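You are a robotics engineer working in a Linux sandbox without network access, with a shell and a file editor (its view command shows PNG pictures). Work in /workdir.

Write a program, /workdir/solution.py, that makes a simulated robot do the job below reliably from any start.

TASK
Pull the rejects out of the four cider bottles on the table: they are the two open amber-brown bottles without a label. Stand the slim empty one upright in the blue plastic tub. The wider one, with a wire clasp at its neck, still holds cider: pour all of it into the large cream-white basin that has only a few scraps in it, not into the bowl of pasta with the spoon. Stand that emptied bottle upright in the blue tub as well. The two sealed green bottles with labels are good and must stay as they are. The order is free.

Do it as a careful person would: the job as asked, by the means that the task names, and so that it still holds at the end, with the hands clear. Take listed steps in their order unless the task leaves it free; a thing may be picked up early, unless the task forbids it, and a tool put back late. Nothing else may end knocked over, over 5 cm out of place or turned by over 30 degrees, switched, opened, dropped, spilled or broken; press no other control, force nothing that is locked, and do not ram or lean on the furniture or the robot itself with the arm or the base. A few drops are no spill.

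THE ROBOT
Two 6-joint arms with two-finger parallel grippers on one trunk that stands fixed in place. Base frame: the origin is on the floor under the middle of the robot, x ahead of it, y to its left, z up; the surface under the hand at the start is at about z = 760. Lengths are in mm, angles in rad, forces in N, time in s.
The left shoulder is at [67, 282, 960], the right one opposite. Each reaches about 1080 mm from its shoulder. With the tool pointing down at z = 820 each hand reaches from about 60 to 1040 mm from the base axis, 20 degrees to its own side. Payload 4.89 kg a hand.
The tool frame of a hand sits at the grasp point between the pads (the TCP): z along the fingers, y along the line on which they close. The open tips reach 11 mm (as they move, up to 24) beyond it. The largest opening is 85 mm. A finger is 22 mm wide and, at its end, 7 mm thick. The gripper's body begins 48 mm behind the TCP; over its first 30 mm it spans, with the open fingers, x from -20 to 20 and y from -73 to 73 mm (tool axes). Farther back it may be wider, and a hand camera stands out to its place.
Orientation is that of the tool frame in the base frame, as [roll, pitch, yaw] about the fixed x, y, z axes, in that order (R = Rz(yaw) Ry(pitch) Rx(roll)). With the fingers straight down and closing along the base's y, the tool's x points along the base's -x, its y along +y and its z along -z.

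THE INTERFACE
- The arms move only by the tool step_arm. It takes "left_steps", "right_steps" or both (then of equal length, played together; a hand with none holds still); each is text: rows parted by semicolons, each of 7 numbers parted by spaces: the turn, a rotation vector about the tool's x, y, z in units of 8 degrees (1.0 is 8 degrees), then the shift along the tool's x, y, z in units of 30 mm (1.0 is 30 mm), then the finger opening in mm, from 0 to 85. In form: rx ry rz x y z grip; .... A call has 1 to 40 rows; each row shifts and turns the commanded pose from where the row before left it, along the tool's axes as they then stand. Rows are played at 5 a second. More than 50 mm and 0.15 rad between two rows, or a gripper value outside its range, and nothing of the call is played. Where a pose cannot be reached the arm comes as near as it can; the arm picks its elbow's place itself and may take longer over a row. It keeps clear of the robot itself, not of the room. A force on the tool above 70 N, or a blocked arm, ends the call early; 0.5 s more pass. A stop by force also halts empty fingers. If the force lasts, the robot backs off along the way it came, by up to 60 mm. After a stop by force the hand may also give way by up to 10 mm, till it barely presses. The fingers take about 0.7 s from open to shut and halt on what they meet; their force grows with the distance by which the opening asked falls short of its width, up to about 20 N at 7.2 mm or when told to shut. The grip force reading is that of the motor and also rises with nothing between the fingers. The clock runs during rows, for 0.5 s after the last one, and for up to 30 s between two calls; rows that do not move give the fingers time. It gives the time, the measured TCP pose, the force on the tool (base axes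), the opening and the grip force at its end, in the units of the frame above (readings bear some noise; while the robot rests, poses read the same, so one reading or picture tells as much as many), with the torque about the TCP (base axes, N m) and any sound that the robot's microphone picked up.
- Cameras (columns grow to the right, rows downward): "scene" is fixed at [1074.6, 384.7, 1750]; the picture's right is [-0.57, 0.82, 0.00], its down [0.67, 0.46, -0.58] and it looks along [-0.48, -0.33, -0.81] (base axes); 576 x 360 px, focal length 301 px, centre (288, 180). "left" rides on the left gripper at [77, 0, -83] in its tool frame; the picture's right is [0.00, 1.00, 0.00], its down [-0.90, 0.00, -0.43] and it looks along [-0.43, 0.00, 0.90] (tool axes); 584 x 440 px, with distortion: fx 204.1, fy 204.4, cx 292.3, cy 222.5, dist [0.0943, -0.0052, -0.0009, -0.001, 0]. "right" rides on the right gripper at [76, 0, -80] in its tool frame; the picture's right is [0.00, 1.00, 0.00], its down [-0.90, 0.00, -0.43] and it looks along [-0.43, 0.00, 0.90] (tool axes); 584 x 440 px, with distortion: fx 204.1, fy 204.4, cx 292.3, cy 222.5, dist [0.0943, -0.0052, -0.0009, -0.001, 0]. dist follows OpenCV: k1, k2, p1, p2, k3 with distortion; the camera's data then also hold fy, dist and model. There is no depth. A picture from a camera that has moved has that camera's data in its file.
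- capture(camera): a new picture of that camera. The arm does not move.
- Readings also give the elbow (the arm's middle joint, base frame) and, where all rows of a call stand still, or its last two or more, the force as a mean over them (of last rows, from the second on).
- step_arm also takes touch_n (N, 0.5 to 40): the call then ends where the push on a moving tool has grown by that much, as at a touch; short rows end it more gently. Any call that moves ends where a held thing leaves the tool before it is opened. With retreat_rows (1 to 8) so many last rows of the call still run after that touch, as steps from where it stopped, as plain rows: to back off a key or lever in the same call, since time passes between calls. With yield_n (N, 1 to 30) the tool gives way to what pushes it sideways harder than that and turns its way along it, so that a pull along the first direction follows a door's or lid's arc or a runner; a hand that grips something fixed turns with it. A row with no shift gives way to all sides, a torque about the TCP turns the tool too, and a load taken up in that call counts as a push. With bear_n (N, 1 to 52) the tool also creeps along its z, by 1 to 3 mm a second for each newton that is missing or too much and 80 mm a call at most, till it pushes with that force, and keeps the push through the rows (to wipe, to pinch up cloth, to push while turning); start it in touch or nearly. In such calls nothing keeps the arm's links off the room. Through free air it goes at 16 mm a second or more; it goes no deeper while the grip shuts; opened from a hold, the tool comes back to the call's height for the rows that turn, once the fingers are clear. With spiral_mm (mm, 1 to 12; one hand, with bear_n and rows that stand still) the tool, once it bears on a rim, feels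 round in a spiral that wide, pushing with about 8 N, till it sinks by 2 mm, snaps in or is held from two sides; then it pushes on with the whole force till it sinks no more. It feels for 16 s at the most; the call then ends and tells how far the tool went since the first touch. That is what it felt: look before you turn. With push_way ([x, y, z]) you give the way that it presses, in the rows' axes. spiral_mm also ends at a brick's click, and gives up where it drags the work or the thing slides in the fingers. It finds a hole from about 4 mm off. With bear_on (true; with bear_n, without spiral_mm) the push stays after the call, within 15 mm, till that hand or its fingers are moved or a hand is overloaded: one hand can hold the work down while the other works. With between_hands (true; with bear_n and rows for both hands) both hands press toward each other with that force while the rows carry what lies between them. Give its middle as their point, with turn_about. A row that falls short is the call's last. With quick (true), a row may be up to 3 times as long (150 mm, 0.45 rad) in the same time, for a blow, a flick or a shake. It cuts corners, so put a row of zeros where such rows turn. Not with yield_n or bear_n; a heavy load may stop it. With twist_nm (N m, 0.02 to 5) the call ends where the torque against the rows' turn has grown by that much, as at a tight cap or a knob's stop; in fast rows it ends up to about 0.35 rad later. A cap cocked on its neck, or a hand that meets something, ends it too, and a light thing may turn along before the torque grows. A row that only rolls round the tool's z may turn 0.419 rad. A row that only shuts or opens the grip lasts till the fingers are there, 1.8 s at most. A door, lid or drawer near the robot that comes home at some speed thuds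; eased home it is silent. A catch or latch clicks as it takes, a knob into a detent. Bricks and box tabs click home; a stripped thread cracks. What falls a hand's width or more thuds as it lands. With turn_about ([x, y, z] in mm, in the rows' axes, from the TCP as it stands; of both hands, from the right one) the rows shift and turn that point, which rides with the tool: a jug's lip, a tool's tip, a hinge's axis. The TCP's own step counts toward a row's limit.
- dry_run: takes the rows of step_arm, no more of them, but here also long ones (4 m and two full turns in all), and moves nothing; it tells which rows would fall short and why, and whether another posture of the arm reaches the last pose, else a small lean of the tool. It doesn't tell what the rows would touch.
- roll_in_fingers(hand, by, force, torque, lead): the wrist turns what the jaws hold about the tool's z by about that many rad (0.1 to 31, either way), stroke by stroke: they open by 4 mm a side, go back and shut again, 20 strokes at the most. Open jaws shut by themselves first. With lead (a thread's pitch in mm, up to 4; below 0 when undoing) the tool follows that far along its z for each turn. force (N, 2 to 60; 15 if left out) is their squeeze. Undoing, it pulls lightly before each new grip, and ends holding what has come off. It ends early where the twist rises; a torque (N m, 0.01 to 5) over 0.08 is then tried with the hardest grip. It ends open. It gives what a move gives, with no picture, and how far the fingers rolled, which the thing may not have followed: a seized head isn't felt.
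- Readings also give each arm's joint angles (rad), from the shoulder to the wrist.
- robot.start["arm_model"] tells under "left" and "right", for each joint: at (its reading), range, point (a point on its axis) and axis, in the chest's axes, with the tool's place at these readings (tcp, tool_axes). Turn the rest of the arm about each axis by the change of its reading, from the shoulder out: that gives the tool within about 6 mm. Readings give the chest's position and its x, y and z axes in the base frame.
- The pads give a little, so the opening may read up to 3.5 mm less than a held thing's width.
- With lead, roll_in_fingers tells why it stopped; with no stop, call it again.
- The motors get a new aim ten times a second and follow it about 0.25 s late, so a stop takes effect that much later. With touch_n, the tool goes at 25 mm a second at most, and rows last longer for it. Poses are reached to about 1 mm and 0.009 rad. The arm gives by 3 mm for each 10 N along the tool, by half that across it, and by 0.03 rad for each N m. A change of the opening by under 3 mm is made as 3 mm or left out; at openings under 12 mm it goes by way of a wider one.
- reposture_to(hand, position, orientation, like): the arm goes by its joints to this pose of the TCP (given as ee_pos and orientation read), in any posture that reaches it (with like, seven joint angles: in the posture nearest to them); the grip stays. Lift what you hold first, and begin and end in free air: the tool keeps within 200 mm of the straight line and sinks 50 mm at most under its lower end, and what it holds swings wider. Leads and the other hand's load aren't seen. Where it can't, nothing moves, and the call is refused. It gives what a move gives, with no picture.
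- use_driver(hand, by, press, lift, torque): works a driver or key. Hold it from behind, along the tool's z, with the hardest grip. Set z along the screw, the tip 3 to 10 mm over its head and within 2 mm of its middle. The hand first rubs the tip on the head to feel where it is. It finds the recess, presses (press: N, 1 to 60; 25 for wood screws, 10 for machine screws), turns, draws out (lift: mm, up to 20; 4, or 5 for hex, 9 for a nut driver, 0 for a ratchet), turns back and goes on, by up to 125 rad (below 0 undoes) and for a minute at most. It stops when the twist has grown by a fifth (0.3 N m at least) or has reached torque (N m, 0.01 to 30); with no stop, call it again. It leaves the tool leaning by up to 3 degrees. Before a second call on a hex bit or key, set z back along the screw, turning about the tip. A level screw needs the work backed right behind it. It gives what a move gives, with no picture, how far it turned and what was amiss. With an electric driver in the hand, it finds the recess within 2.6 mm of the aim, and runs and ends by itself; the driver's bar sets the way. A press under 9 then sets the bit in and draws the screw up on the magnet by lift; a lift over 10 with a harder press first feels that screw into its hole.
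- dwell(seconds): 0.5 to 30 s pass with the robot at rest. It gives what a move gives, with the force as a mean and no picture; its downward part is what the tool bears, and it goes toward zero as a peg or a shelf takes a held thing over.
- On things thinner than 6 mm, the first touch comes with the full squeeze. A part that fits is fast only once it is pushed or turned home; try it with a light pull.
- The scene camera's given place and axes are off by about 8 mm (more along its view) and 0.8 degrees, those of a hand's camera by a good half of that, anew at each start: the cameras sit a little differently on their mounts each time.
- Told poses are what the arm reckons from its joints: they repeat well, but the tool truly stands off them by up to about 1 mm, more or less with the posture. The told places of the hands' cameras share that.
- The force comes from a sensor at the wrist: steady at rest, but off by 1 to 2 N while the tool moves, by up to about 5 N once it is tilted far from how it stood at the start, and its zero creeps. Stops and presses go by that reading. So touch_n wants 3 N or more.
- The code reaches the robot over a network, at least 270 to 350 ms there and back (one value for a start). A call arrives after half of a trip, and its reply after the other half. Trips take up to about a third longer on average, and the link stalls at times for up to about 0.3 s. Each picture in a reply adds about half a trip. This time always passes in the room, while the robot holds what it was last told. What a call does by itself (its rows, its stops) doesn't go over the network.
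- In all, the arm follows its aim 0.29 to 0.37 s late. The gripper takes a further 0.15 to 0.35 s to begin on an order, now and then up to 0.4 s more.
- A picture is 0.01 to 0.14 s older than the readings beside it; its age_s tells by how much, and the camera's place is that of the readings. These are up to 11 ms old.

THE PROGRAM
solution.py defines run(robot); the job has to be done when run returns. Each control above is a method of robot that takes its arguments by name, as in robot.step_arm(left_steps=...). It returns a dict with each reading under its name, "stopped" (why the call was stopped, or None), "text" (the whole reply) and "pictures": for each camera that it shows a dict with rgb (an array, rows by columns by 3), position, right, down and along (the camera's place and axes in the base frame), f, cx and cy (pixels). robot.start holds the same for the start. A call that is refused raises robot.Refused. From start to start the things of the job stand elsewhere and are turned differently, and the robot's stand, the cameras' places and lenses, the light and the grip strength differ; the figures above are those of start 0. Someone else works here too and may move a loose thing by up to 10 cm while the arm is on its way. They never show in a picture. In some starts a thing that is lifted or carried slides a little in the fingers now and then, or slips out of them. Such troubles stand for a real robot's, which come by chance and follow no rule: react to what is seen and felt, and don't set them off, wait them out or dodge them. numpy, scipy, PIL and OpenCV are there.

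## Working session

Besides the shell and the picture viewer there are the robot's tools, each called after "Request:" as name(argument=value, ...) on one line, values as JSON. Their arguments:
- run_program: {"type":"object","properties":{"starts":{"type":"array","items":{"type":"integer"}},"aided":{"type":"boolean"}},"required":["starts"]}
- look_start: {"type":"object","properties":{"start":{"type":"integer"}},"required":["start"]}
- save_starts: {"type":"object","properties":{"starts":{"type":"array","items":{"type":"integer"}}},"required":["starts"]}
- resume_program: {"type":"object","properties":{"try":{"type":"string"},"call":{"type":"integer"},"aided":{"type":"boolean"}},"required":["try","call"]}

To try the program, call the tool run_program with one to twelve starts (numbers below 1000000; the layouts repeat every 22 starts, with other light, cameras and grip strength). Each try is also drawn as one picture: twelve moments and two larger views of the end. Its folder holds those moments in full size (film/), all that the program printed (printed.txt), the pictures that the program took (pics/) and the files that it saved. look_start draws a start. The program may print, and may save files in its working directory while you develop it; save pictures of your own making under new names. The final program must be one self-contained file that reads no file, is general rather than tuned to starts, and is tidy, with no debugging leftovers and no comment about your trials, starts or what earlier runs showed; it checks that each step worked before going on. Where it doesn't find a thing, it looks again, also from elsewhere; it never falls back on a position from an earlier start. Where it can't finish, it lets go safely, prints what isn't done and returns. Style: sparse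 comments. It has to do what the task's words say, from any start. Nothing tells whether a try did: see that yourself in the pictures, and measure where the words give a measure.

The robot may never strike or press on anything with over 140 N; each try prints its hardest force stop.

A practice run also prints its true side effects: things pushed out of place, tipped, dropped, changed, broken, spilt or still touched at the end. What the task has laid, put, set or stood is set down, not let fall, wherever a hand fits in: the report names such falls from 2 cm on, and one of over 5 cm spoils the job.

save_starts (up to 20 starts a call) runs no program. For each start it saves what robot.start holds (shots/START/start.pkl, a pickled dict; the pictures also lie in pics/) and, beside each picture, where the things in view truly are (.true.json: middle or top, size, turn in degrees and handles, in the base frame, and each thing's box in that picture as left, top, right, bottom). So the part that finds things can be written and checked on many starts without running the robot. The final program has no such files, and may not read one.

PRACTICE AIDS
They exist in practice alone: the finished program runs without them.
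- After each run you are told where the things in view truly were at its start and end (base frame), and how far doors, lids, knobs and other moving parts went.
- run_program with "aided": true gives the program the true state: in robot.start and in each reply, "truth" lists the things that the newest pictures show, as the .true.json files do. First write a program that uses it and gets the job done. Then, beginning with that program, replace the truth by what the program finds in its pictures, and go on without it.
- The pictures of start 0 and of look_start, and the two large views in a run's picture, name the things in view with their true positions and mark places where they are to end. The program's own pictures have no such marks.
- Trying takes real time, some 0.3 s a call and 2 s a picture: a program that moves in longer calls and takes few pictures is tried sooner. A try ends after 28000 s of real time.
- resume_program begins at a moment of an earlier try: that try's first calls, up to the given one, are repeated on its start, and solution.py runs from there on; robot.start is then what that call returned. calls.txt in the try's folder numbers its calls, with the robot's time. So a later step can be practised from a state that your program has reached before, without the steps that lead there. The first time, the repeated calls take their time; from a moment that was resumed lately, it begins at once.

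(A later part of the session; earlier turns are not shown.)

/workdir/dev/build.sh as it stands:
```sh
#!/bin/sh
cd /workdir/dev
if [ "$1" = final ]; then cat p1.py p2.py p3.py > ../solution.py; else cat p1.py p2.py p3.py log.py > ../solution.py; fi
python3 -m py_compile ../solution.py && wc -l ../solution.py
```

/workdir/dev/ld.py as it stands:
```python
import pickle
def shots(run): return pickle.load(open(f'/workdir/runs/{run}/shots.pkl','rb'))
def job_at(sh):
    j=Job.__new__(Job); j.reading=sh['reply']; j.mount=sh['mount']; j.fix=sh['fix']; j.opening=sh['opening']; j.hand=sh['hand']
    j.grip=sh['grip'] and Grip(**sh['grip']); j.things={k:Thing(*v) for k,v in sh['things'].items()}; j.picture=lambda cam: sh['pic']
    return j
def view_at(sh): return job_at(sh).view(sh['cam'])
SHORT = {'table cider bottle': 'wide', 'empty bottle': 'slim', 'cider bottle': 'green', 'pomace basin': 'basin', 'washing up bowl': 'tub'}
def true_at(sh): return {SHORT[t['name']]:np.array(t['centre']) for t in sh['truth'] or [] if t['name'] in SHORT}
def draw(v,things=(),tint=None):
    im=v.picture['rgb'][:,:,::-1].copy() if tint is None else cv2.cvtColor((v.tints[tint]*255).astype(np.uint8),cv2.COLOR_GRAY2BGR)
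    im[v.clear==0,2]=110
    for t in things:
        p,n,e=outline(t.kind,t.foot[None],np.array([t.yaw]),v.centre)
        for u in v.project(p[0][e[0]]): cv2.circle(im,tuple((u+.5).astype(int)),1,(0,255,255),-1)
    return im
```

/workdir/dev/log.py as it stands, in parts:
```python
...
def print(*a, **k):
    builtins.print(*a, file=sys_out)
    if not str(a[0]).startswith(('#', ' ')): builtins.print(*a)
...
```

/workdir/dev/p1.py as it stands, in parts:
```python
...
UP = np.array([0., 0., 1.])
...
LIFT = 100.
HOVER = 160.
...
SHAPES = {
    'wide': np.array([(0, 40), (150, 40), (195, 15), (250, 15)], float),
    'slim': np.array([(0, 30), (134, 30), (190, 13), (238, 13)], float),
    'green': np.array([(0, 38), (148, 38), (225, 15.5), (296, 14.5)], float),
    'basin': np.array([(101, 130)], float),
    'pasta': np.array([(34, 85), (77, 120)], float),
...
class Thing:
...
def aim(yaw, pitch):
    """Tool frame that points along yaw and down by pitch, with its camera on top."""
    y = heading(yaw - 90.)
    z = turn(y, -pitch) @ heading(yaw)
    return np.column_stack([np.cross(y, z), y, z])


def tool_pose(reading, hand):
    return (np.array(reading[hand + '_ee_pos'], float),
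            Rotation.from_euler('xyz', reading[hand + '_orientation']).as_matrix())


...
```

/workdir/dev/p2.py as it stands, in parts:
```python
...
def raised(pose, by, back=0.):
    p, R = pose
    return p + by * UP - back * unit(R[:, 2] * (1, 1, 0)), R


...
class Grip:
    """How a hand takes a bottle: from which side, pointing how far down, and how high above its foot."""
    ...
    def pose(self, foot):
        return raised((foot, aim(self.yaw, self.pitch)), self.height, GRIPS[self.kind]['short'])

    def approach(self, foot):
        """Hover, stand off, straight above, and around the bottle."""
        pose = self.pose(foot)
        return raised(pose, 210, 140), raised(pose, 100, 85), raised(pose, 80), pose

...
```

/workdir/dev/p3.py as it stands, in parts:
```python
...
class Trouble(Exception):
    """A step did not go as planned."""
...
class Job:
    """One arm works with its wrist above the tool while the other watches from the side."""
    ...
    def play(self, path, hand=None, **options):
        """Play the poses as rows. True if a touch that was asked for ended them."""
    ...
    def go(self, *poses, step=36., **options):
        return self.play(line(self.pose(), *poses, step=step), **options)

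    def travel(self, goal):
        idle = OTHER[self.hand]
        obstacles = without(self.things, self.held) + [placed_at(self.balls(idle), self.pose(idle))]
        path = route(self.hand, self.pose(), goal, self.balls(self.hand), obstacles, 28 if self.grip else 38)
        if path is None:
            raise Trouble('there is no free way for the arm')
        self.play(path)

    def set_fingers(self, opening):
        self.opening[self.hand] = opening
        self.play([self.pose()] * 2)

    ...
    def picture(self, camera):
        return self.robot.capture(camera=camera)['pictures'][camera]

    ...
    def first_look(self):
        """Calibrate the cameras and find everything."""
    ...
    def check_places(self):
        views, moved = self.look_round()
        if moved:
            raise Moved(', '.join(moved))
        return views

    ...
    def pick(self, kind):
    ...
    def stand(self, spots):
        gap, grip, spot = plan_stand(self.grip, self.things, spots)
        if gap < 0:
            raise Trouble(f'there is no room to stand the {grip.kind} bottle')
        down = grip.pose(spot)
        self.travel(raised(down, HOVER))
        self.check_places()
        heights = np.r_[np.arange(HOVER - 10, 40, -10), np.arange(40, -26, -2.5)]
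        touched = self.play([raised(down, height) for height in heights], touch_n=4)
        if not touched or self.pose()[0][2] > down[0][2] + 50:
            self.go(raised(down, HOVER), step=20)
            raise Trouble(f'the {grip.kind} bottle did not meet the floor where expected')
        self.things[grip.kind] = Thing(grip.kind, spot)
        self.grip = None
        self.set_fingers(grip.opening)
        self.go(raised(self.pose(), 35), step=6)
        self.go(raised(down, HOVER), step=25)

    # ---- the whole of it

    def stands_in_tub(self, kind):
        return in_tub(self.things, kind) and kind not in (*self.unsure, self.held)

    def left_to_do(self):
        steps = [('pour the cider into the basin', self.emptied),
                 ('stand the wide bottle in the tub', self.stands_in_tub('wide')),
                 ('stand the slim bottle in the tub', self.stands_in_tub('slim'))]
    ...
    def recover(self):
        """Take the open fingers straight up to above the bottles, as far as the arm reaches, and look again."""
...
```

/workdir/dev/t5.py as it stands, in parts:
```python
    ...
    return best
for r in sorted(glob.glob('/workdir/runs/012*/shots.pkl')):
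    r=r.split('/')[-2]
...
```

View /workdir/runs/016_start44/film.png

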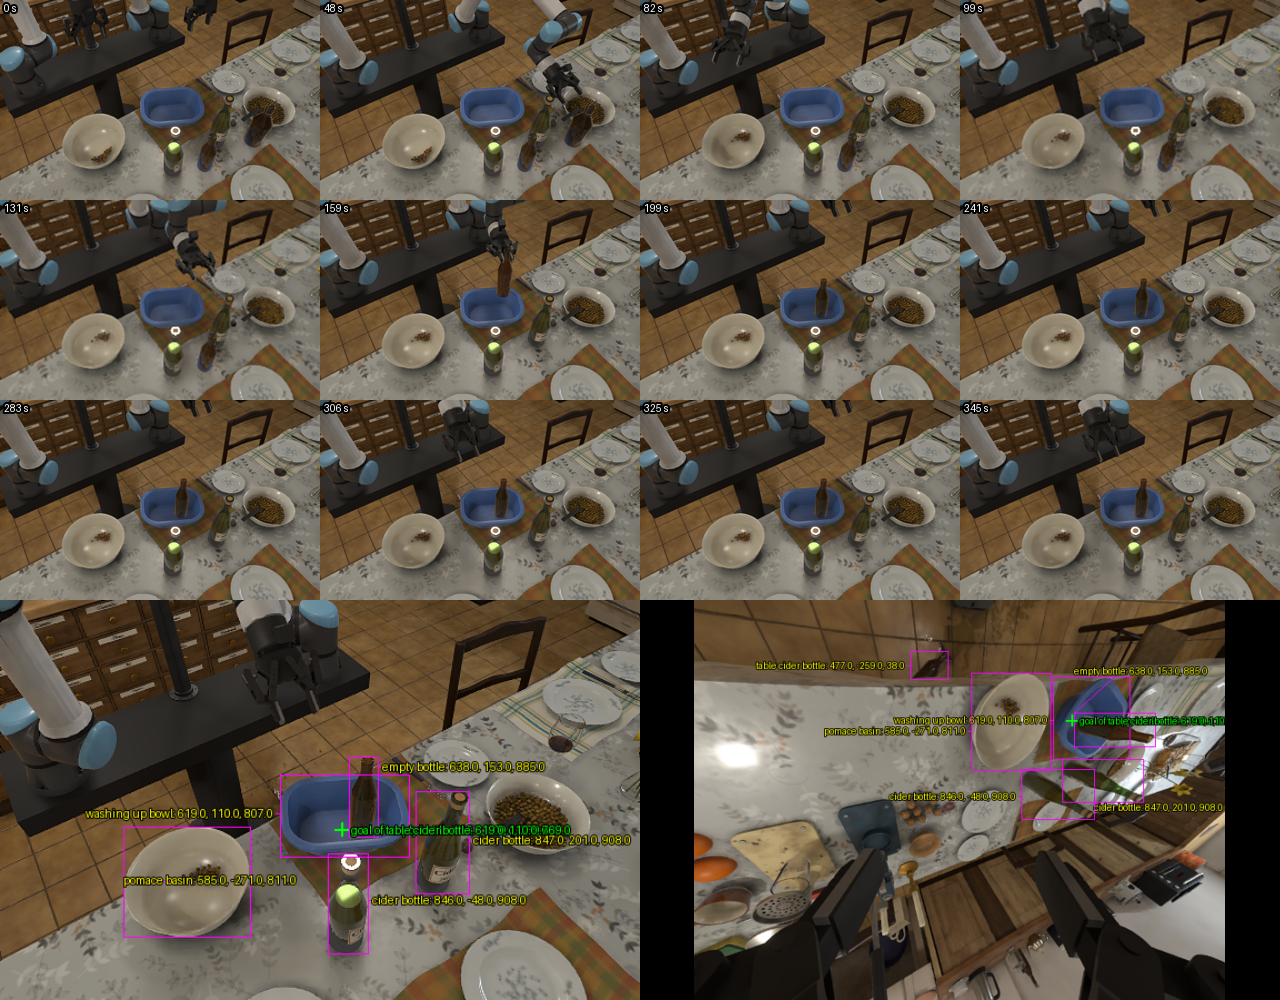

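```bash
cd /workdir; ls runs/016_start44 runs/016_start44/film; ls runs/016_start44/pics | head -60; head -50 runs/016_start44/calls.txt; echo; sed -n 20,45p runs/016_start46/calls.txt
```

```text
runs/016_start44:
calls.txt
film
film.png
pics
printed.txt
solution.py

runs/016_start44/film:
00_0s.png
01_48s.png
02_82s.png
03_99s.png
04_131s.png
05_159s.png
06_199s.png
07_241s.png
08_283s.png
09_306s.png
10_325s.png
11_345s.png
000_left.json
000_left.png
000_right.json
000_right.png
000_scene.json
000_scene.png
002_right.json
002_right.png
005_right.json
005_right.png
008_left.json
008_left.png
010_left.json
010_left.png
011_scene.json
011_scene.png
014_scene.json
014_scene.png
015_right.json
015_right.png
016_left.json
016_left.png
018_scene.json
018_scene.png
019_right.json
019_right.png
020_left.json
020_left.png
022_scene.json
022_scene.png
023_right.json
023_right.png
024_left.json
024_left.png
037_scene.json
037_scene.png
038_right.json
038_right.png
039_left.json
039_left.png
042_scene.json
042_scene.png
043_right.json
043_right.png
044_left.json
044_left.png
046_left.json
046_left.png
051_scene.json
051_scene.png
052_right.json
052_right.png
053_left.json
053_left.png
055_scene.json
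055_scene.png
056_right.json
056_right.png
057_left.json
057_left.png
1 2.8 s step_arm
2 3.1 s capture
3 7.5 s step_arm
4 7.8 s capture
5 12.7 s reposture_to
6 13.0 s capture
7 16.1 s step_arm
8 16.6 s capture
9 34.8 s capture
10 43.8 s step_arm
11 44.1 s capture
12 44.6 s capture
13 45.1 s capture
14 47.5 s step_arm
15 47.9 s capture
16 48.4 s capture
17 48.9 s capture
18 51.1 s step_arm
19 51.4 s capture
20 51.9 s capture
21 52.4 s capture
22 53.9 s step_arm
23 59.1 s step_arm
24 61.5 s step_arm
25 64.7 s step_arm
26 75.8 s step_arm
27 78.3 s step_arm
28 80.5 s step_arm
29 81.8 s step_arm
30 82.1 s capture
31 82.6 s capture
32 83.1 s capture
33 88.2 s step_arm
34 88.5 s capture
35 89.0 s capture
36 89.6 s capture
37 93.3 s step_arm
38 93.7 s capture
39 97.7 s step_arm
40 98.8 s step_arm
41 99.2 s capture
42 99.7 s capture
43 100.2 s capture
44 103.8 s step_arm
45 104.1 s capture
46 104.6 s capture
47 105.2 s capture
48 109.0 s step_arm
49 109.3 s capture
50 112.0 s step_arm

20 53.1 s capture
21 53.6 s capture
22 55.1 s step_arm
23 60.4 s step_arm
24 63.0 s step_arm
25 65.9 s step_arm
26 69.0 s step_arm
27 73.0 s step_arm
28 73.4 s capture
29 74.0 s capture
30 74.5 s capture
31 79.6 s step_arm
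32 80.0 s capture
33 80.6 s capture
34 81.1 s capture
35 84.8 s step_arm
36 85.2 s capture
37 95.6 s step_arm
38 95.9 s capture
39 96.5 s capture
40 97.0 s capture
41 99.4 s step_arm
42 99.8 s capture
43 100.3 s capture
44 100.9 s capture
45 103.2 s step_arm
```

```bash
cd /workdir; cp solution.py dev/final_016.py; cat > solution.py <<'EOF'
def run(robot):
    s = robot.start
    print(s['text'][:1500])
    for cam in ('left', 'right', 'scene'):
        r = robot.capture(camera=cam)
        for t in r.get('truth') or []:
            if 'table cider' in t['name'] or 'basin' in t['name']: print(cam, t)
EOF
```

```text
(no output)
```

Request:
resume_program(try="016_start44", call=26, aided=true)

```text
start 44: the program ran to its end; ended at 77 s after 3 calls; force stops 0; side effects: cider bottle is still touched; picture: runs/017_start44/film.png
truly, at the start (base frame, mm): empty bottle middle [913.0, 71.0, 879.0], turned 111.0 degrees; washing up bowl middle [619.0, 110.0, 807.0], turned 61.0 degrees; table cider bottle middle [944.0, 338.0, 885.0], turned -90.0 degrees; pomace basin middle [588.0, -270.0, 811.0], turned 177.0 degrees; cider bottle middle [847.0, 201.0, 908.0], turned 77.0 degrees; cider bottle middle [846.0, -48.0, 908.0], turned 114.0 degrees; table cider bottle wire bail middle [944.0, 338.0, 1013.0], turned to 0.0 degrees (shut 0.0, open 105.0); table fork middle [591.0, 388.0, 768.0], turned -85.0 degrees; check place mat middle [636.0, 183.0, 761.0], its own corners [[489.0, 413.0, 762.0], [491.0, -29.0, 762.0], [777.0, -40.0, 763.0], [775.0, 402.0, 762.0]], 100% lying open
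truly, at the end (base frame, mm): empty bottle middle [913.0, 71.0, 879.0], turned 111.0 degrees; washing up bowl middle [619.0, 110.0, 807.0], turned 61.0 degrees; table cider bottle middle [495.0, -47.0, 1203.0], turned -131.0 degrees; pomace basin middle [588.0, -270.0, 811.0], turned 177.0 degrees; cider bottle middle [847.0, 201.0, 908.0], turned 77.0 degrees; cider bottle middle [846.0, -48.0, 908.0], turned 114.0 degrees; table cider bottle wire bail middle [496.0, -46.0, 1331.0], turned to 0.0 degrees (shut 0.0, open 105.0)
truly, parts that move: table cider bottle wire bail turns from 0 (shut) to 105 (open) degrees: 0 at the start, 0 to 0 on the way, 0 at the end
time: 75.8
left_ee_pos: [495.8, -48.2, 1240.9]
left_orientation: [3.131, -1.225, -0.668]
left_ft_force: [1.0, 1.6, -3.8]
left_ft_torque: [0.14, 0.42, -0.3]
left_grip_width: 79.6
left_finger_force: 41.6
left_joint angles: [0.571, 0.086, 0.0, 1.4, -0.433, -1.468, -0.033]
left_elbow: [87.2, 394.0, 1383.0]
right_ee_pos: [519.3, -639.8, 1279.7]
right_orientation: [2.7, 0.16, 3.07]
right_ft_force: [0.2, -1.4, 0.0]
right_ft_torque: [0.16, 0.02, 0.04]
right_grip_width: 85.2
right_finger_force: 0.1
right_joint angles: [-0.913, 0.105, 0.0, 1.11, 0.97, 1.168, -0.927]
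right_elbow: [92.9, -451.0, 1382.9]
left joints allow a turn about the tool's z of: [2.967, -2.967]
chest position: [0.0, 0.1, 960.0]
chest axes: [[1.0, 0.0, -0.0001], [0.0, 1.0, 0.0], [0.0001, 0.0, 1.0]]
left {'name': 'table cider bottle', 'centre': [494.0, -47.0, 1203.0], 'size': [80.0, 80.0, 250.0], 'yaw': -131.0, 'tilt': 1, 'foot_top_z': [1077.0, 1329.0]}
left {'name': 'pomace basin', 'centre': [588.0, -270.0, 811.0], 'size': [260.0, 260.0, 101.0], 'yaw': 177.0, 'tilt': 0, 'foot_top_z': [760.0, 861.0]}
left {'name': 'table cider bottle wire bail', 'centre': [496.0, -46.0, 1331.0], 'handles': [[496.0, -46.0, 1353.0]], 'moves': 'turns', 'axis': [-0.65, -0.76, 0.01], 'pivot': [495.0, -46.0, 1298.0], 'now': 0.0, 'shut_open': [0.0, 105.0]}
right {'name': 'table cider bottle', 'centre': [495.0, -47.0, 1203.0], 'size': [80.0, 80.0, 250.0], 'yaw': -131.0, 'tilt': 1, 'foot_top_z': [1078.0, 1329.0]}
right {'name': 'pomace basin', 'centre': [588.0, -270.0, 811.0], 'size': [260.0, 260.0, 101.0], 'yaw': 177.0, 'tilt': 0, 'foot_top_z': [760.0, 861.0]}
right {'name': 'table cider bottle wire bail', 'centre': [496.0, -46.0, 1331.0], 'handles': [[496.0, -46.0, 1353.0]], 'moves': 'turns', 'axis': [-0.65, -0.76, 0.01], 'pivot': [495.0, -46.0, 1298.0], 'now': 0.0, 'shut_open': [0.0, 105.0]}
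scene {'name': 'table cider bottle', 'centre': [495.0, -47.0, 1203.0], 'size': [80.0, 80.0, 250.0], 'yaw': -131.0, 'tilt': 1, 'foot_top_z': [1078.0, 1329.0]}
scene {'name': 'pomace basin', 'centre': [588.0, -270.0, 811.0], 'size': [260.0, 260.0, 101.0], 'yaw': 177.0, 'tilt': 0, 'foot_top_z': [760.0, 861.0]}
scene {'name': 'table cider bottle wire bail', 'centre': [496.0, -46.0, 1331.0], 'handles': [[496.0, -46.0, 1353.0]], 'moves': 'turns', 'axis': [-0.65, -0.76, 0.01], 'pivot': [495.0, -46.0, 1298.0], 'now': 0.0, 'shut_open': [0.0, 105.0]}
```

Request:
resume_program(try="016_start44", call=27, aided=true)

```text
start 44: the program ran to its end; ended at 81 s after 3 calls; force stops 0; side effects: cider bottle is still touched; picture: runs/018_start44/film.png
truly, at the start (base frame, mm): empty bottle middle [913.0, 71.0, 879.0], turned 111.0 degrees; washing up bowl middle [619.0, 110.0, 807.0], turned 61.0 degrees; table cider bottle middle [944.0, 338.0, 885.0], turned -90.0 degrees; pomace basin middle [588.0, -270.0, 811.0], turned 177.0 degrees; cider bottle middle [847.0, 201.0, 908.0], turned 77.0 degrees; cider bottle middle [846.0, -48.0, 908.0], turned 114.0 degrees; table cider bottle wire bail middle [944.0, 338.0, 1013.0], turned to 0.0 degrees (shut 0.0, open 105.0); table fork middle [591.0, 388.0, 768.0], turned -85.0 degrees; check place mat middle [636.0, 183.0, 761.0], its own corners [[489.0, 413.0, 762.0], [491.0, -29.0, 762.0], [777.0, -40.0, 763.0], [775.0, 402.0, 762.0]], 100% lying open
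truly, at the end (base frame, mm): empty bottle middle [913.0, 71.0, 879.0], turned 111.0 degrees; washing up bowl middle [619.0, 110.0, 807.0], turned 61.0 degrees; table cider bottle middle [471.0, -266.0, 1024.0], turned -144.0 degrees; pomace basin middle [588.0, -270.0, 811.0], turned 177.0 degrees; cider bottle middle [847.0, 201.0, 908.0], turned 77.0 degrees; cider bottle middle [846.0, -48.0, 908.0], turned 114.0 degrees; table cider bottle wire bail middle [473.0, -266.0, 1152.0], turned to -0.0 degrees (shut 0.0, open 105.0)
truly, parts that move: table cider bottle wire bail turns from 0 (shut) to 105 (open) degrees: 0 at the start, 0 to 0 on the way, -0 at the end
time: 79.7
left_ee_pos: [472.4, -267.5, 1062.1]
left_orientation: [-3.122, -1.216, -0.93]
left_ft_force: [1.2, 1.0, -4.8]
left_ft_torque: [0.13, 0.28, -0.21]
left_grip_width: 79.6
left_finger_force: 41.6
left_joint angles: [0.843, 0.527, 0.0, 1.271, -0.129, -1.51, -0.03]
left_elbow: [197.2, 256.0, 1327.0]
right_ee_pos: [519.6, -639.5, 1279.7]
right_orientation: [2.7, 0.16, 3.07]
right_ft_force: [0.0, -1.1, 0.3]
right_ft_torque: [0.1, 0.01, 0.01]
right_grip_width: 85.2
right_finger_force: 0.1
right_joint angles: [-0.913, 0.105, 0.0, 1.11, 0.97, 1.168, -0.927]
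right_elbow: [92.9, -451.0, 1382.9]
left joints allow a turn about the tool's z of: [2.967, -2.967]
chest position: [0.0, 0.1, 960.0]
chest axes: [[1.0, 0.0, -0.0001], [0.0, 1.0, 0.0], [0.0001, 0.0, 1.0]]
left {'name': 'table cider bottle', 'centre': [471.0, -266.0, 1024.0], 'size': [80.0, 80.0, 250.0], 'yaw': -144.0, 'tilt': 1, 'foot_top_z': [899.0, 1150.0]}
left {'name': 'pomace basin', 'centre': [588.0, -270.0, 811.0], 'size': [260.0, 260.0, 101.0], 'yaw': 177.0, 'tilt': 0, 'foot_top_z': [760.0, 861.0]}
left {'name': 'table cider bottle wire bail', 'centre': [473.0, -267.0, 1152.0], 'handles': [[473.0, -267.0, 1174.0]], 'moves': 'turns', 'axis': [-0.81, -0.59, 0.0], 'pivot': [472.0, -266.0, 1119.0], 'now': -0.0, 'shut_open': [0.0, 105.0]}
right {'name': 'table cider bottle', 'centre': [471.0, -266.0, 1024.0], 'size': [80.0, 80.0, 250.0], 'yaw': -144.0, 'tilt': 1, 'foot_top_z': [899.0, 1150.0]}
right {'name': 'pomace basin', 'centre': [588.0, -270.0, 811.0], 'size': [260.0, 260.0, 101.0], 'yaw': 177.0, 'tilt': 0, 'foot_top_z': [760.0, 861.0]}
right {'name': 'table cider bottle wire bail', 'centre': [473.0, -267.0, 1152.0], 'handles': [[473.0, -267.0, 1174.0]], 'moves': 'turns', 'axis': [-0.81, -0.59, 0.0], 'pivot': [472.0, -266.0, 1119.0], 'now': -0.0, 'shut_open': [0.0, 105.0]}
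scene {'name': 'table cider bottle', 'centre': [471.0, -266.0, 1024.0], 'size': [80.0, 80.0, 250.0], 'yaw': -144.0, 'tilt': 1, 'foot_top_z': [899.0, 1150.0]}
scene {'name': 'pomace basin', 'centre': [588.0, -270.0, 811.0], 'size': [260.0, 260.0, 101.0], 'yaw': 177.0, 'tilt': 0, 'foot_top_z': [760.0, 861.0]}
scene {'name': 'table cider bottle wire bail', 'centre': [473.0, -267.0, 1152.0], 'handles': [[473.0, -267.0, 1174.0]], 'moves': 'turns', 'axis': [-0.81, -0.59, 0.0], 'pivot': [472.0, -266.0, 1119.0], 'now': -0.0, 'shut_open': [0.0, 105.0]}
```

```bash
cd /workdir; cp dev/final_016.py solution.py; python3 - <<'EOF'
import glob,re
for f in sorted(glob.glob('runs/01[0-5]_start*/log.txt')):
    L=open(f).read().splitlines(); out=[]; last=''; prev={}
    for l in L:
        if l.startswith('#') and 'shot' not in l: last=l
        m=re.search(r'TRUE (\w+) held off \[(.*?)\] tilt off (\S+)',l)
        if m:
            v=[float(x) for x in m[2].split()]
            p=prev.get(m[1],[0,0,0])
            if max(abs(a-b) for a,b in zip(v,p))>=6: out.append(f"   {' '.join(last.split()[:4])} {m[1]} {v} tilt {m[3]}"); prev[m[1]]=v
        if 'not in the fingers' in l: out.append('   OUT '+last[:60]); prev={}
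    if out: print(f); print('\n'.join(out))
EOF
ls runs/017_start44/pics runs/018_start44/pics
```

```text
runs/010_start6/log.txt
   #21 t=56.4 step_ pick wide [-6.0, 0.0, 3.0] tilt 0
   #59 t=173.9 step_ stand slim [-9.0, 0.0, 0.0] tilt 0
runs/011_start10/log.txt
   #31 t=84.5 step_ tilt<pour wide [-6.0, 0.0, 0.0] tilt 0
runs/011_start12/log.txt
   #25 t=64.0 step_ pick<handle wide [-93.0, -6.0, 36.0] tilt 4
   OUT #25 t=64.0 step_ pick<handle l p=[996.5, 237.9, 994.5] F=[-3
   #51 t=118.7 step_ travel<pour wide [-9.0, 0.0, 3.0] tilt 2
   #89 t=225.7 step_ travel<stand slim [-18.0, 0.0, 0.0] tilt 2
runs/011_start16/log.txt
   #26 t=73.2 step_ travel<pour wide [-12.0, 0.0, 0.0] tilt 6
   #41 t=128.9 step_ travel<stand wide [-30.0, 0.0, 0.0] tilt 8
   #75 t=186.8 step_ pick<handle slim [-93.0, 3.0, 3.0] tilt 0
   OUT #75 t=186.8 step_ pick<handle l p=[916.8, -51.1, 1058.9] F=[
runs/011_start19/log.txt
   #26 t=74.0 step_ travel<pour wide [-6.0, 0.0, 3.0] tilt 0
   #27 t=77.2 step_ travel<pour wide [-12.0, 0.0, 3.0] tilt 0
   #39 t=119.5 step_ tilt<pour wide [-18.0, 0.0, 6.0] tilt 2
runs/012_start0/log.txt
   #66 t=172.6 step_ pick<handle slim [0.0, 0.0, -12.0] tilt 0
runs/012_start16/log.txt
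   #26 t=76.3 step_ travel<pour wide [-12.0, 0.0, -3.0] tilt 4
   #27 t=79.6 step_ travel<pour wide [-21.0, 0.0, 0.0] tilt 6
   #37 t=107.1 step_ tilt<pour wide [-15.0, 0.0, 0.0] tilt -2
   #71 t=188.3 step_ travel<stand slim [-15.0, 0.0, -3.0] tilt 0
runs/012_start2/log.txt
   #44 t=133.2 step_ travel<stand wide [-9.0, 0.0, 0.0] tilt 2
   #68 t=186.5 step_ travel<stand slim [-12.0, 0.0, -3.0] tilt 0
runs/012_start5/log.txt
   #30 t=79.6 step_ travel<pour wide [-6.0, 0.0, -3.0] tilt 0
   #40 t=100.1 step_ tilt<pour wide [-12.0, 0.0, -3.0] tilt 0
   #74 t=180.3 step_ pick<handle slim [-90.0, 3.0, -6.0] tilt 0
   OUT #74 t=180.3 step_ pick<handle l p=[878.3, -50.8, 1056.0] F=[
runs/013_start15/log.txt
   #41 t=130.7 step_ travel<stand wide [-6.0, 0.0, 0.0] tilt 2
runs/013_start18/log.txt
   #73 t=192.0 step_ pick<handle slim [0.0, 0.0, 6.0] tilt 0
runs/013_start21/log.txt
   #25 t=64.3 step_ pick<handle wide [-27.0, 0.0, 9.0] tilt 0
   #26 t=74.5 step_ travel<pour wide [-33.0, 0.0, 9.0] tilt 0
runs/013_start7/log.txt
   #27 t=79.2 step_ travel<pour wide [-6.0, 0.0, 0.0] tilt 0
runs/014_start20/log.txt
   #26 t=79.4 step_ travel<pour wide [-6.0, 0.0, 0.0] tilt 0
   #63 t=173.4 step_ pick<handle slim [-27.0, 0.0, 0.0] tilt 0
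runs/015_start12/log.txt
   #106 t=280.9 step_ stand<handle slim [-6.0, 0.0, 3.0] tilt 0
runs/015_start4/log.txt
   #80 t=225.5 step_ travel<stand wide [-6.0, 0.0, 0.0] tilt 0
   #102 t=269.1 step_ pick<handle slim [-36.0, 0.0, 3.0] tilt 0
runs/017_start44/pics:
036_left.json
036_left.png
037_right.json
037_right.png
038_scene.json
038_scene.png

runs/018_start44/pics:
038_left.json
038_left.png
039_right.json
039_right.png
040_scene.json
040_scene.png
```

```bash
cd /workdir/dev; cat > t12.py <<'EOF'
exec(open('p1.py').read()+open('p2.py').read()+open('p3.py').read()+open('ld.py').read())
import glob
rows=[]
for r in sorted(glob.glob('/workdir/runs/01[0-5]*/shots.pkl')):
    n=r.split('/')[-2]; S=shots(n)
    own=[i for i,s in enumerate(S) if s['grip'] and s['cam']==s['hand']]
    print(n,len(own),end='; ')
EOF
python3 t12.py; ls ../runs/009* -d; ls ../runs/009*/pics | head -40; python3 - <<'EOF'
import cv2,numpy as np
ims=[cv2.imread(f'/workdir/runs/{p}.png') for p in ('017_start44/pics/036_left','018_start44/pics/038_left','017_start44/pics/037_right','018_start44/pics/039_right')]
cv2.imwrite('/workdir/pics/z.png',np.vstack([np.hstack(ims[:2]),np.hstack(ims[2:])]))
EOF
```

```text
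010_start12 0; 010_start13 0; 010_start6 0; 011_start10 0; 011_start12 0; 011_start14 0; 011_start16 0; 011_start19 0; 011_start9 0; 012_start0 4; 012_start16 4; 012_start2 4; 012_start3 4; 012_start4 4; 012_start5 4; 013_start11 0; 013_start15 0; 013_start17 0; 013_start18 0; 013_start20 0; 013_start21 0; 013_start24 0; 013_start7 0; 013_start8 0; 014_start12 0; 014_start20 0; 014_start8 0; 015_start1 0; 015_start12 0; 015_start14 0; 015_start20 0; 015_start4 0; 015_start9 0; ../runs/009_start1
../runs/009_start12
../runs/009_start13
../runs/009_start1/pics:
000_left.json
000_left.png
000_right.json
000_right.png
000_scene.json
000_scene.png
002_right.json
002_right.png
005_right.json
005_right.png
008_left.json
008_left.png
010_left.json
010_left.png
011_scene.json
011_scene.png
014_scene.json
014_scene.png
015_right.json
015_right.png
016_left.json
016_left.png
018_left.json
018_left.png
021_left.json
021_left.png
031_scene.json
031_scene.png
032_right.json
032_right.png
036_scene.json
036_scene.png
037_right.json
037_right.png
051_scene.json
051_scene.png
052_right.json
052_right.png
060_scene.json
```

View /workdir/pics/z.png

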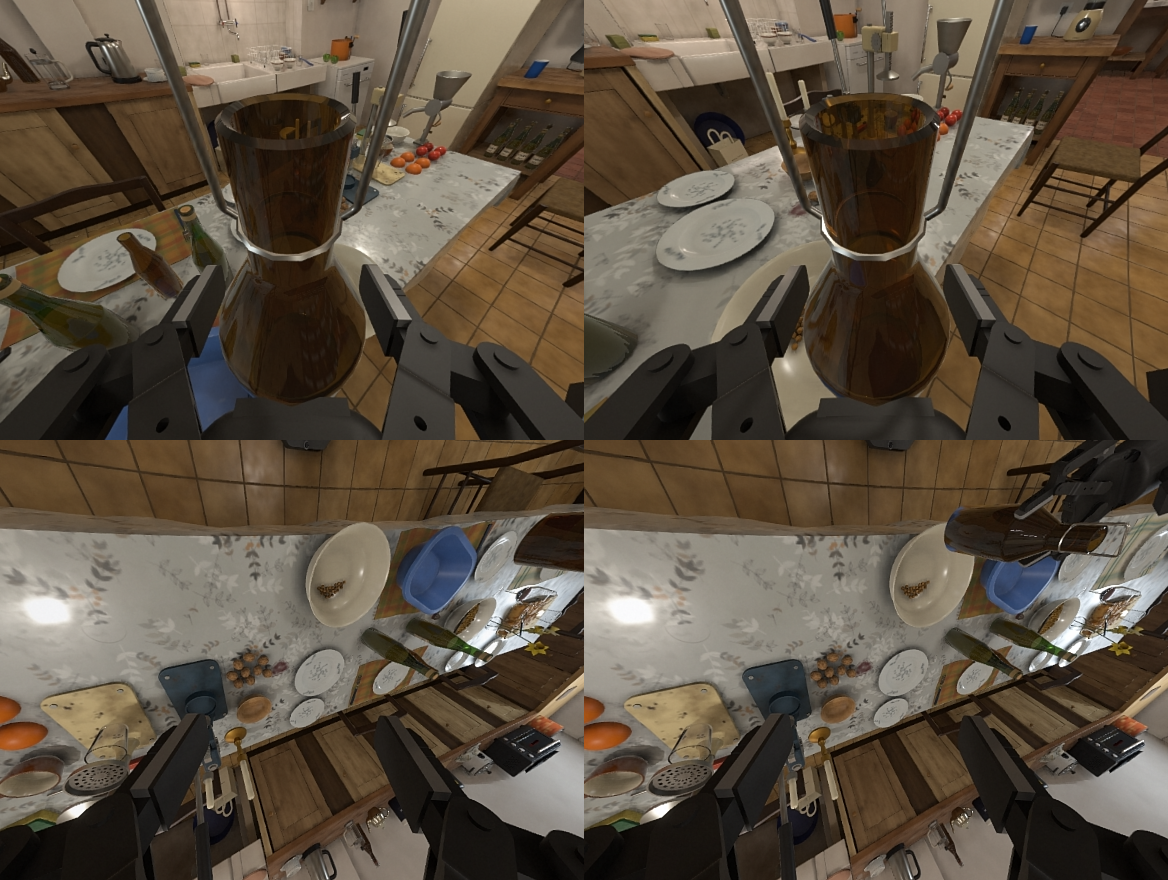

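```bash
cd /workdir/dev; cat > t12.py <<'EOF'
exec(open('p1.py').read()+open('p2.py').read()+open('p3.py').read()+open('ld.py').read())
import glob
rows=[]
for r in sorted(glob.glob('/workdir/runs/012*/shots.pkl')):
    n=r.split('/')[-2]; S=shots(n); row=[]
    for s in S:
        if s['grip'] and s['cam']==s['hand']:
            g=Grip(**s['grip']); p,R=tool_pose(s['reply'],s['hand']); T=true_at(s); ax=aim(0.,g.pitch).T@UP
            d=(R.T@(T[g.kind]-p)-(SHAPES[g.kind][-1,0]/2-g.height)*ax)@ax if g.kind in T else np.nan
            im=s['pic']['rgb'][:,132:452,::-1].copy(); cv2.putText(im,f'{n[4:]} p{g.pitch:.0f} h{g.height:.0f} slid {-d:.0f}',(2,430),0,.55,(0,255,255),2); row.append(im)
    rows.append(np.hstack(row))
cv2.imwrite('/workdir/pics/z.png',cv2.resize(np.vstack([np.hstack(rows[i:i+2]) for i in (0,2,4)]),None,fx=.75,fy=.75,interpolation=cv2.INTER_AREA))
EOF
python3 t12.py
```

```text
(no output)
```

View /workdir/pics/z.png

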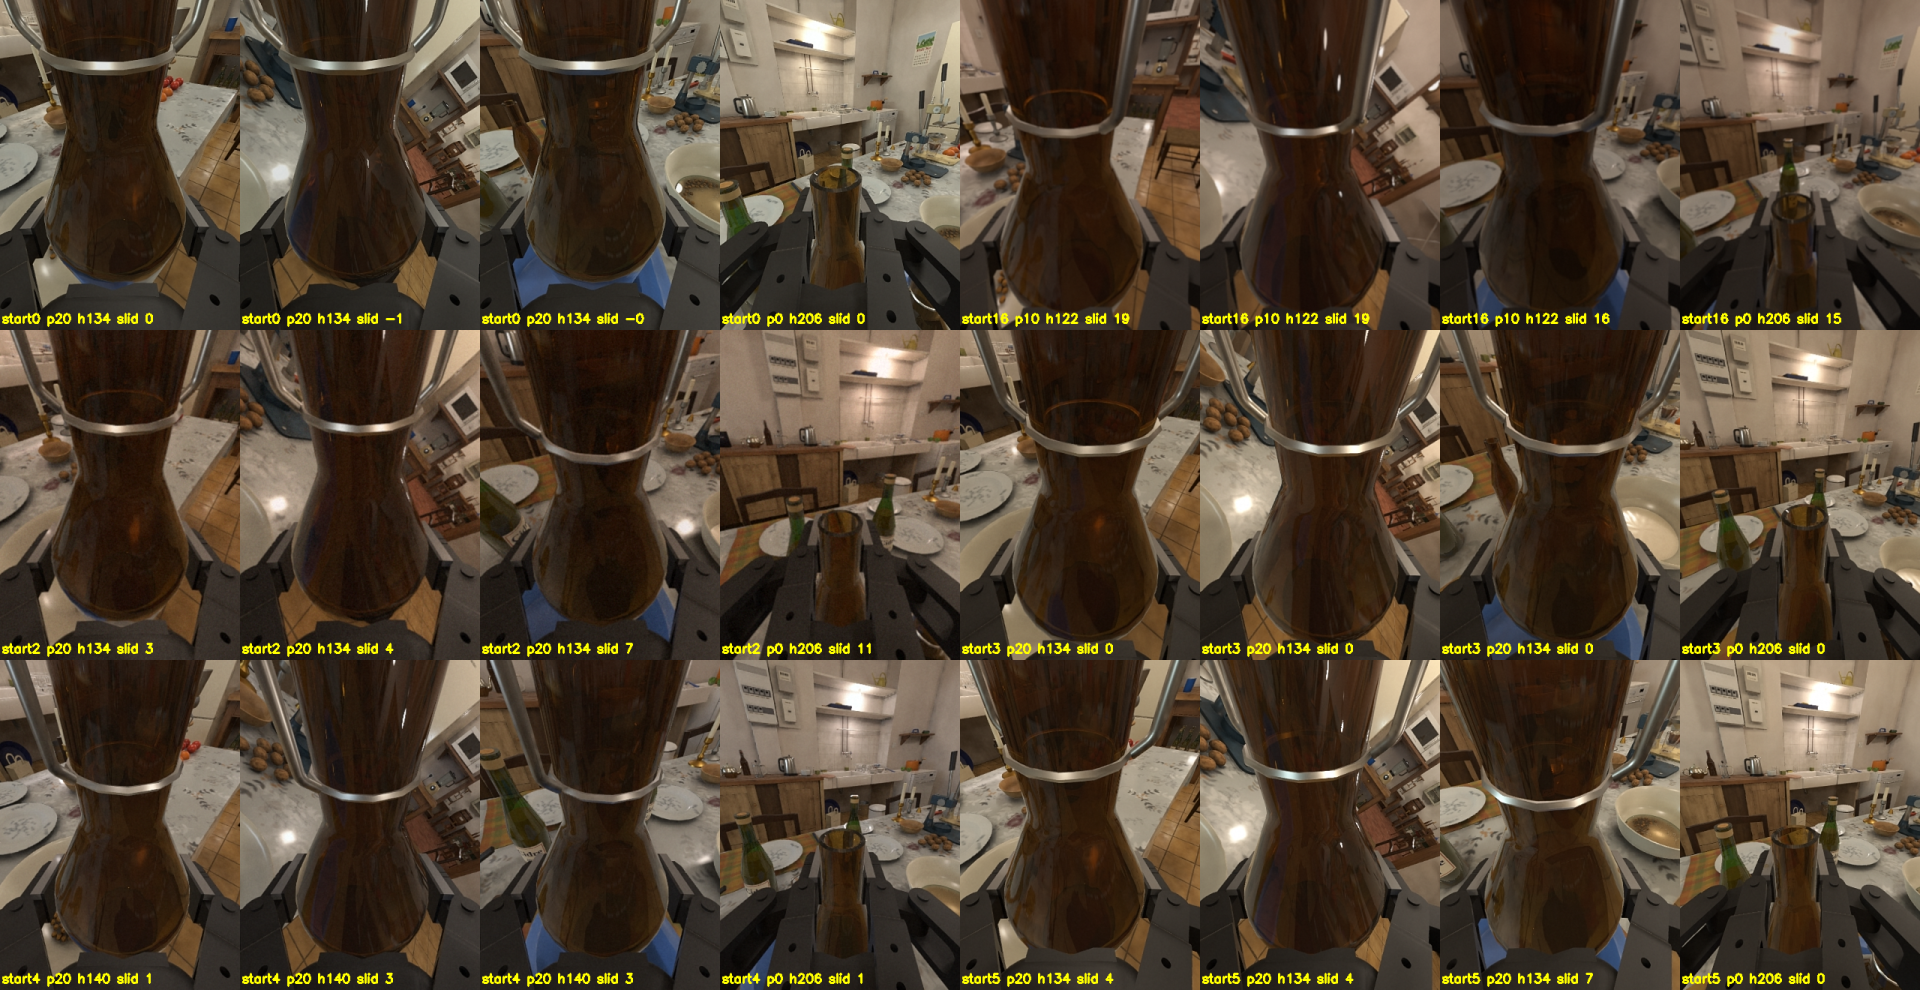

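```bash
cd /workdir/dev; cp p3.py p3_016.py; cp p1.py p1_016.py; cp p2.py p2_016.py; python3 - <<'EOF'
s=open('p3.py').read()
def sub(a,b,n=1):
    global s
    assert s.count(a)==n,(a,s.count(a))
    s=s.replace(a,b)
a=s.index("        down = grip.pose(spot)\n        self.travel("); b=s.index("    # ---- the whole of it")
s=s[:a]+'''        self.travel(raised(grip.pose(spot), HOVER))
        self.check_places()
        self.set_down(grip, spot)

    def set_down(self, grip, spot):
        """Lower the bottle by feel, let go, and rise off it."""
        down = grip.pose(spot)
        heights = np.r_[np.arange(self.pose()[0][2] - down[0][2] - 10, 45, -10), np.arange(40, -26, -2.5)]
        touched = self.play([raised(down, height) for height in heights], touch_n=4)
        if not touched or self.pose()[0][2] > down[0][2] + 50:
            self.go(raised(down, LIFT), step=20)
            raise Trouble(f'the {grip.kind} bottle did not meet the floor where expected')
        self.things[grip.kind] = Thing(grip.kind, spot)
        self.grip = None
        self.set_fingers(grip.opening)
        self.go(raised(self.pose(), 35), step=6)
        self.go(raised(down, HOVER), step=25)

'''+s[b:]
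open('p3.py','w').write(s)
EOF
cat > coll.py <<'EOF'

# ---- dev: pictures of holds at several heights
def work(self):
    self.first_look()
    for kind in ('slim', 'wide'):
        try:
            self.pick(kind); grip = self.grip; foot = self.things[kind].foot; down = grip.pose(foot)
            self.picture(self.hand)
            for s in (12, 22, 30, None):
                self.play([raised(down, h) for h in np.r_[np.arange(90, 45, -10), np.arange(40, -26, -2.5)]], touch_n=4)
                self.grip = None; self.set_fingers(grip.opening)
                if s is None: break
                self.go(raised(down, s), step=6); self.set_fingers(0.); self.grip = grip
                self.go(raised(down, LIFT), step=12); self.picture(self.hand)
            self.go(raised(down, 100), step=12); self.go(grip.approach(foot)[0])
        except Trouble as t:
            print('DEV', t); self.unsure.add(kind); self.recover()
Job.work = work
EOF
./build.sh; cat coll.py >> ../solution.py
```

```text
1149 ../solution.py
```

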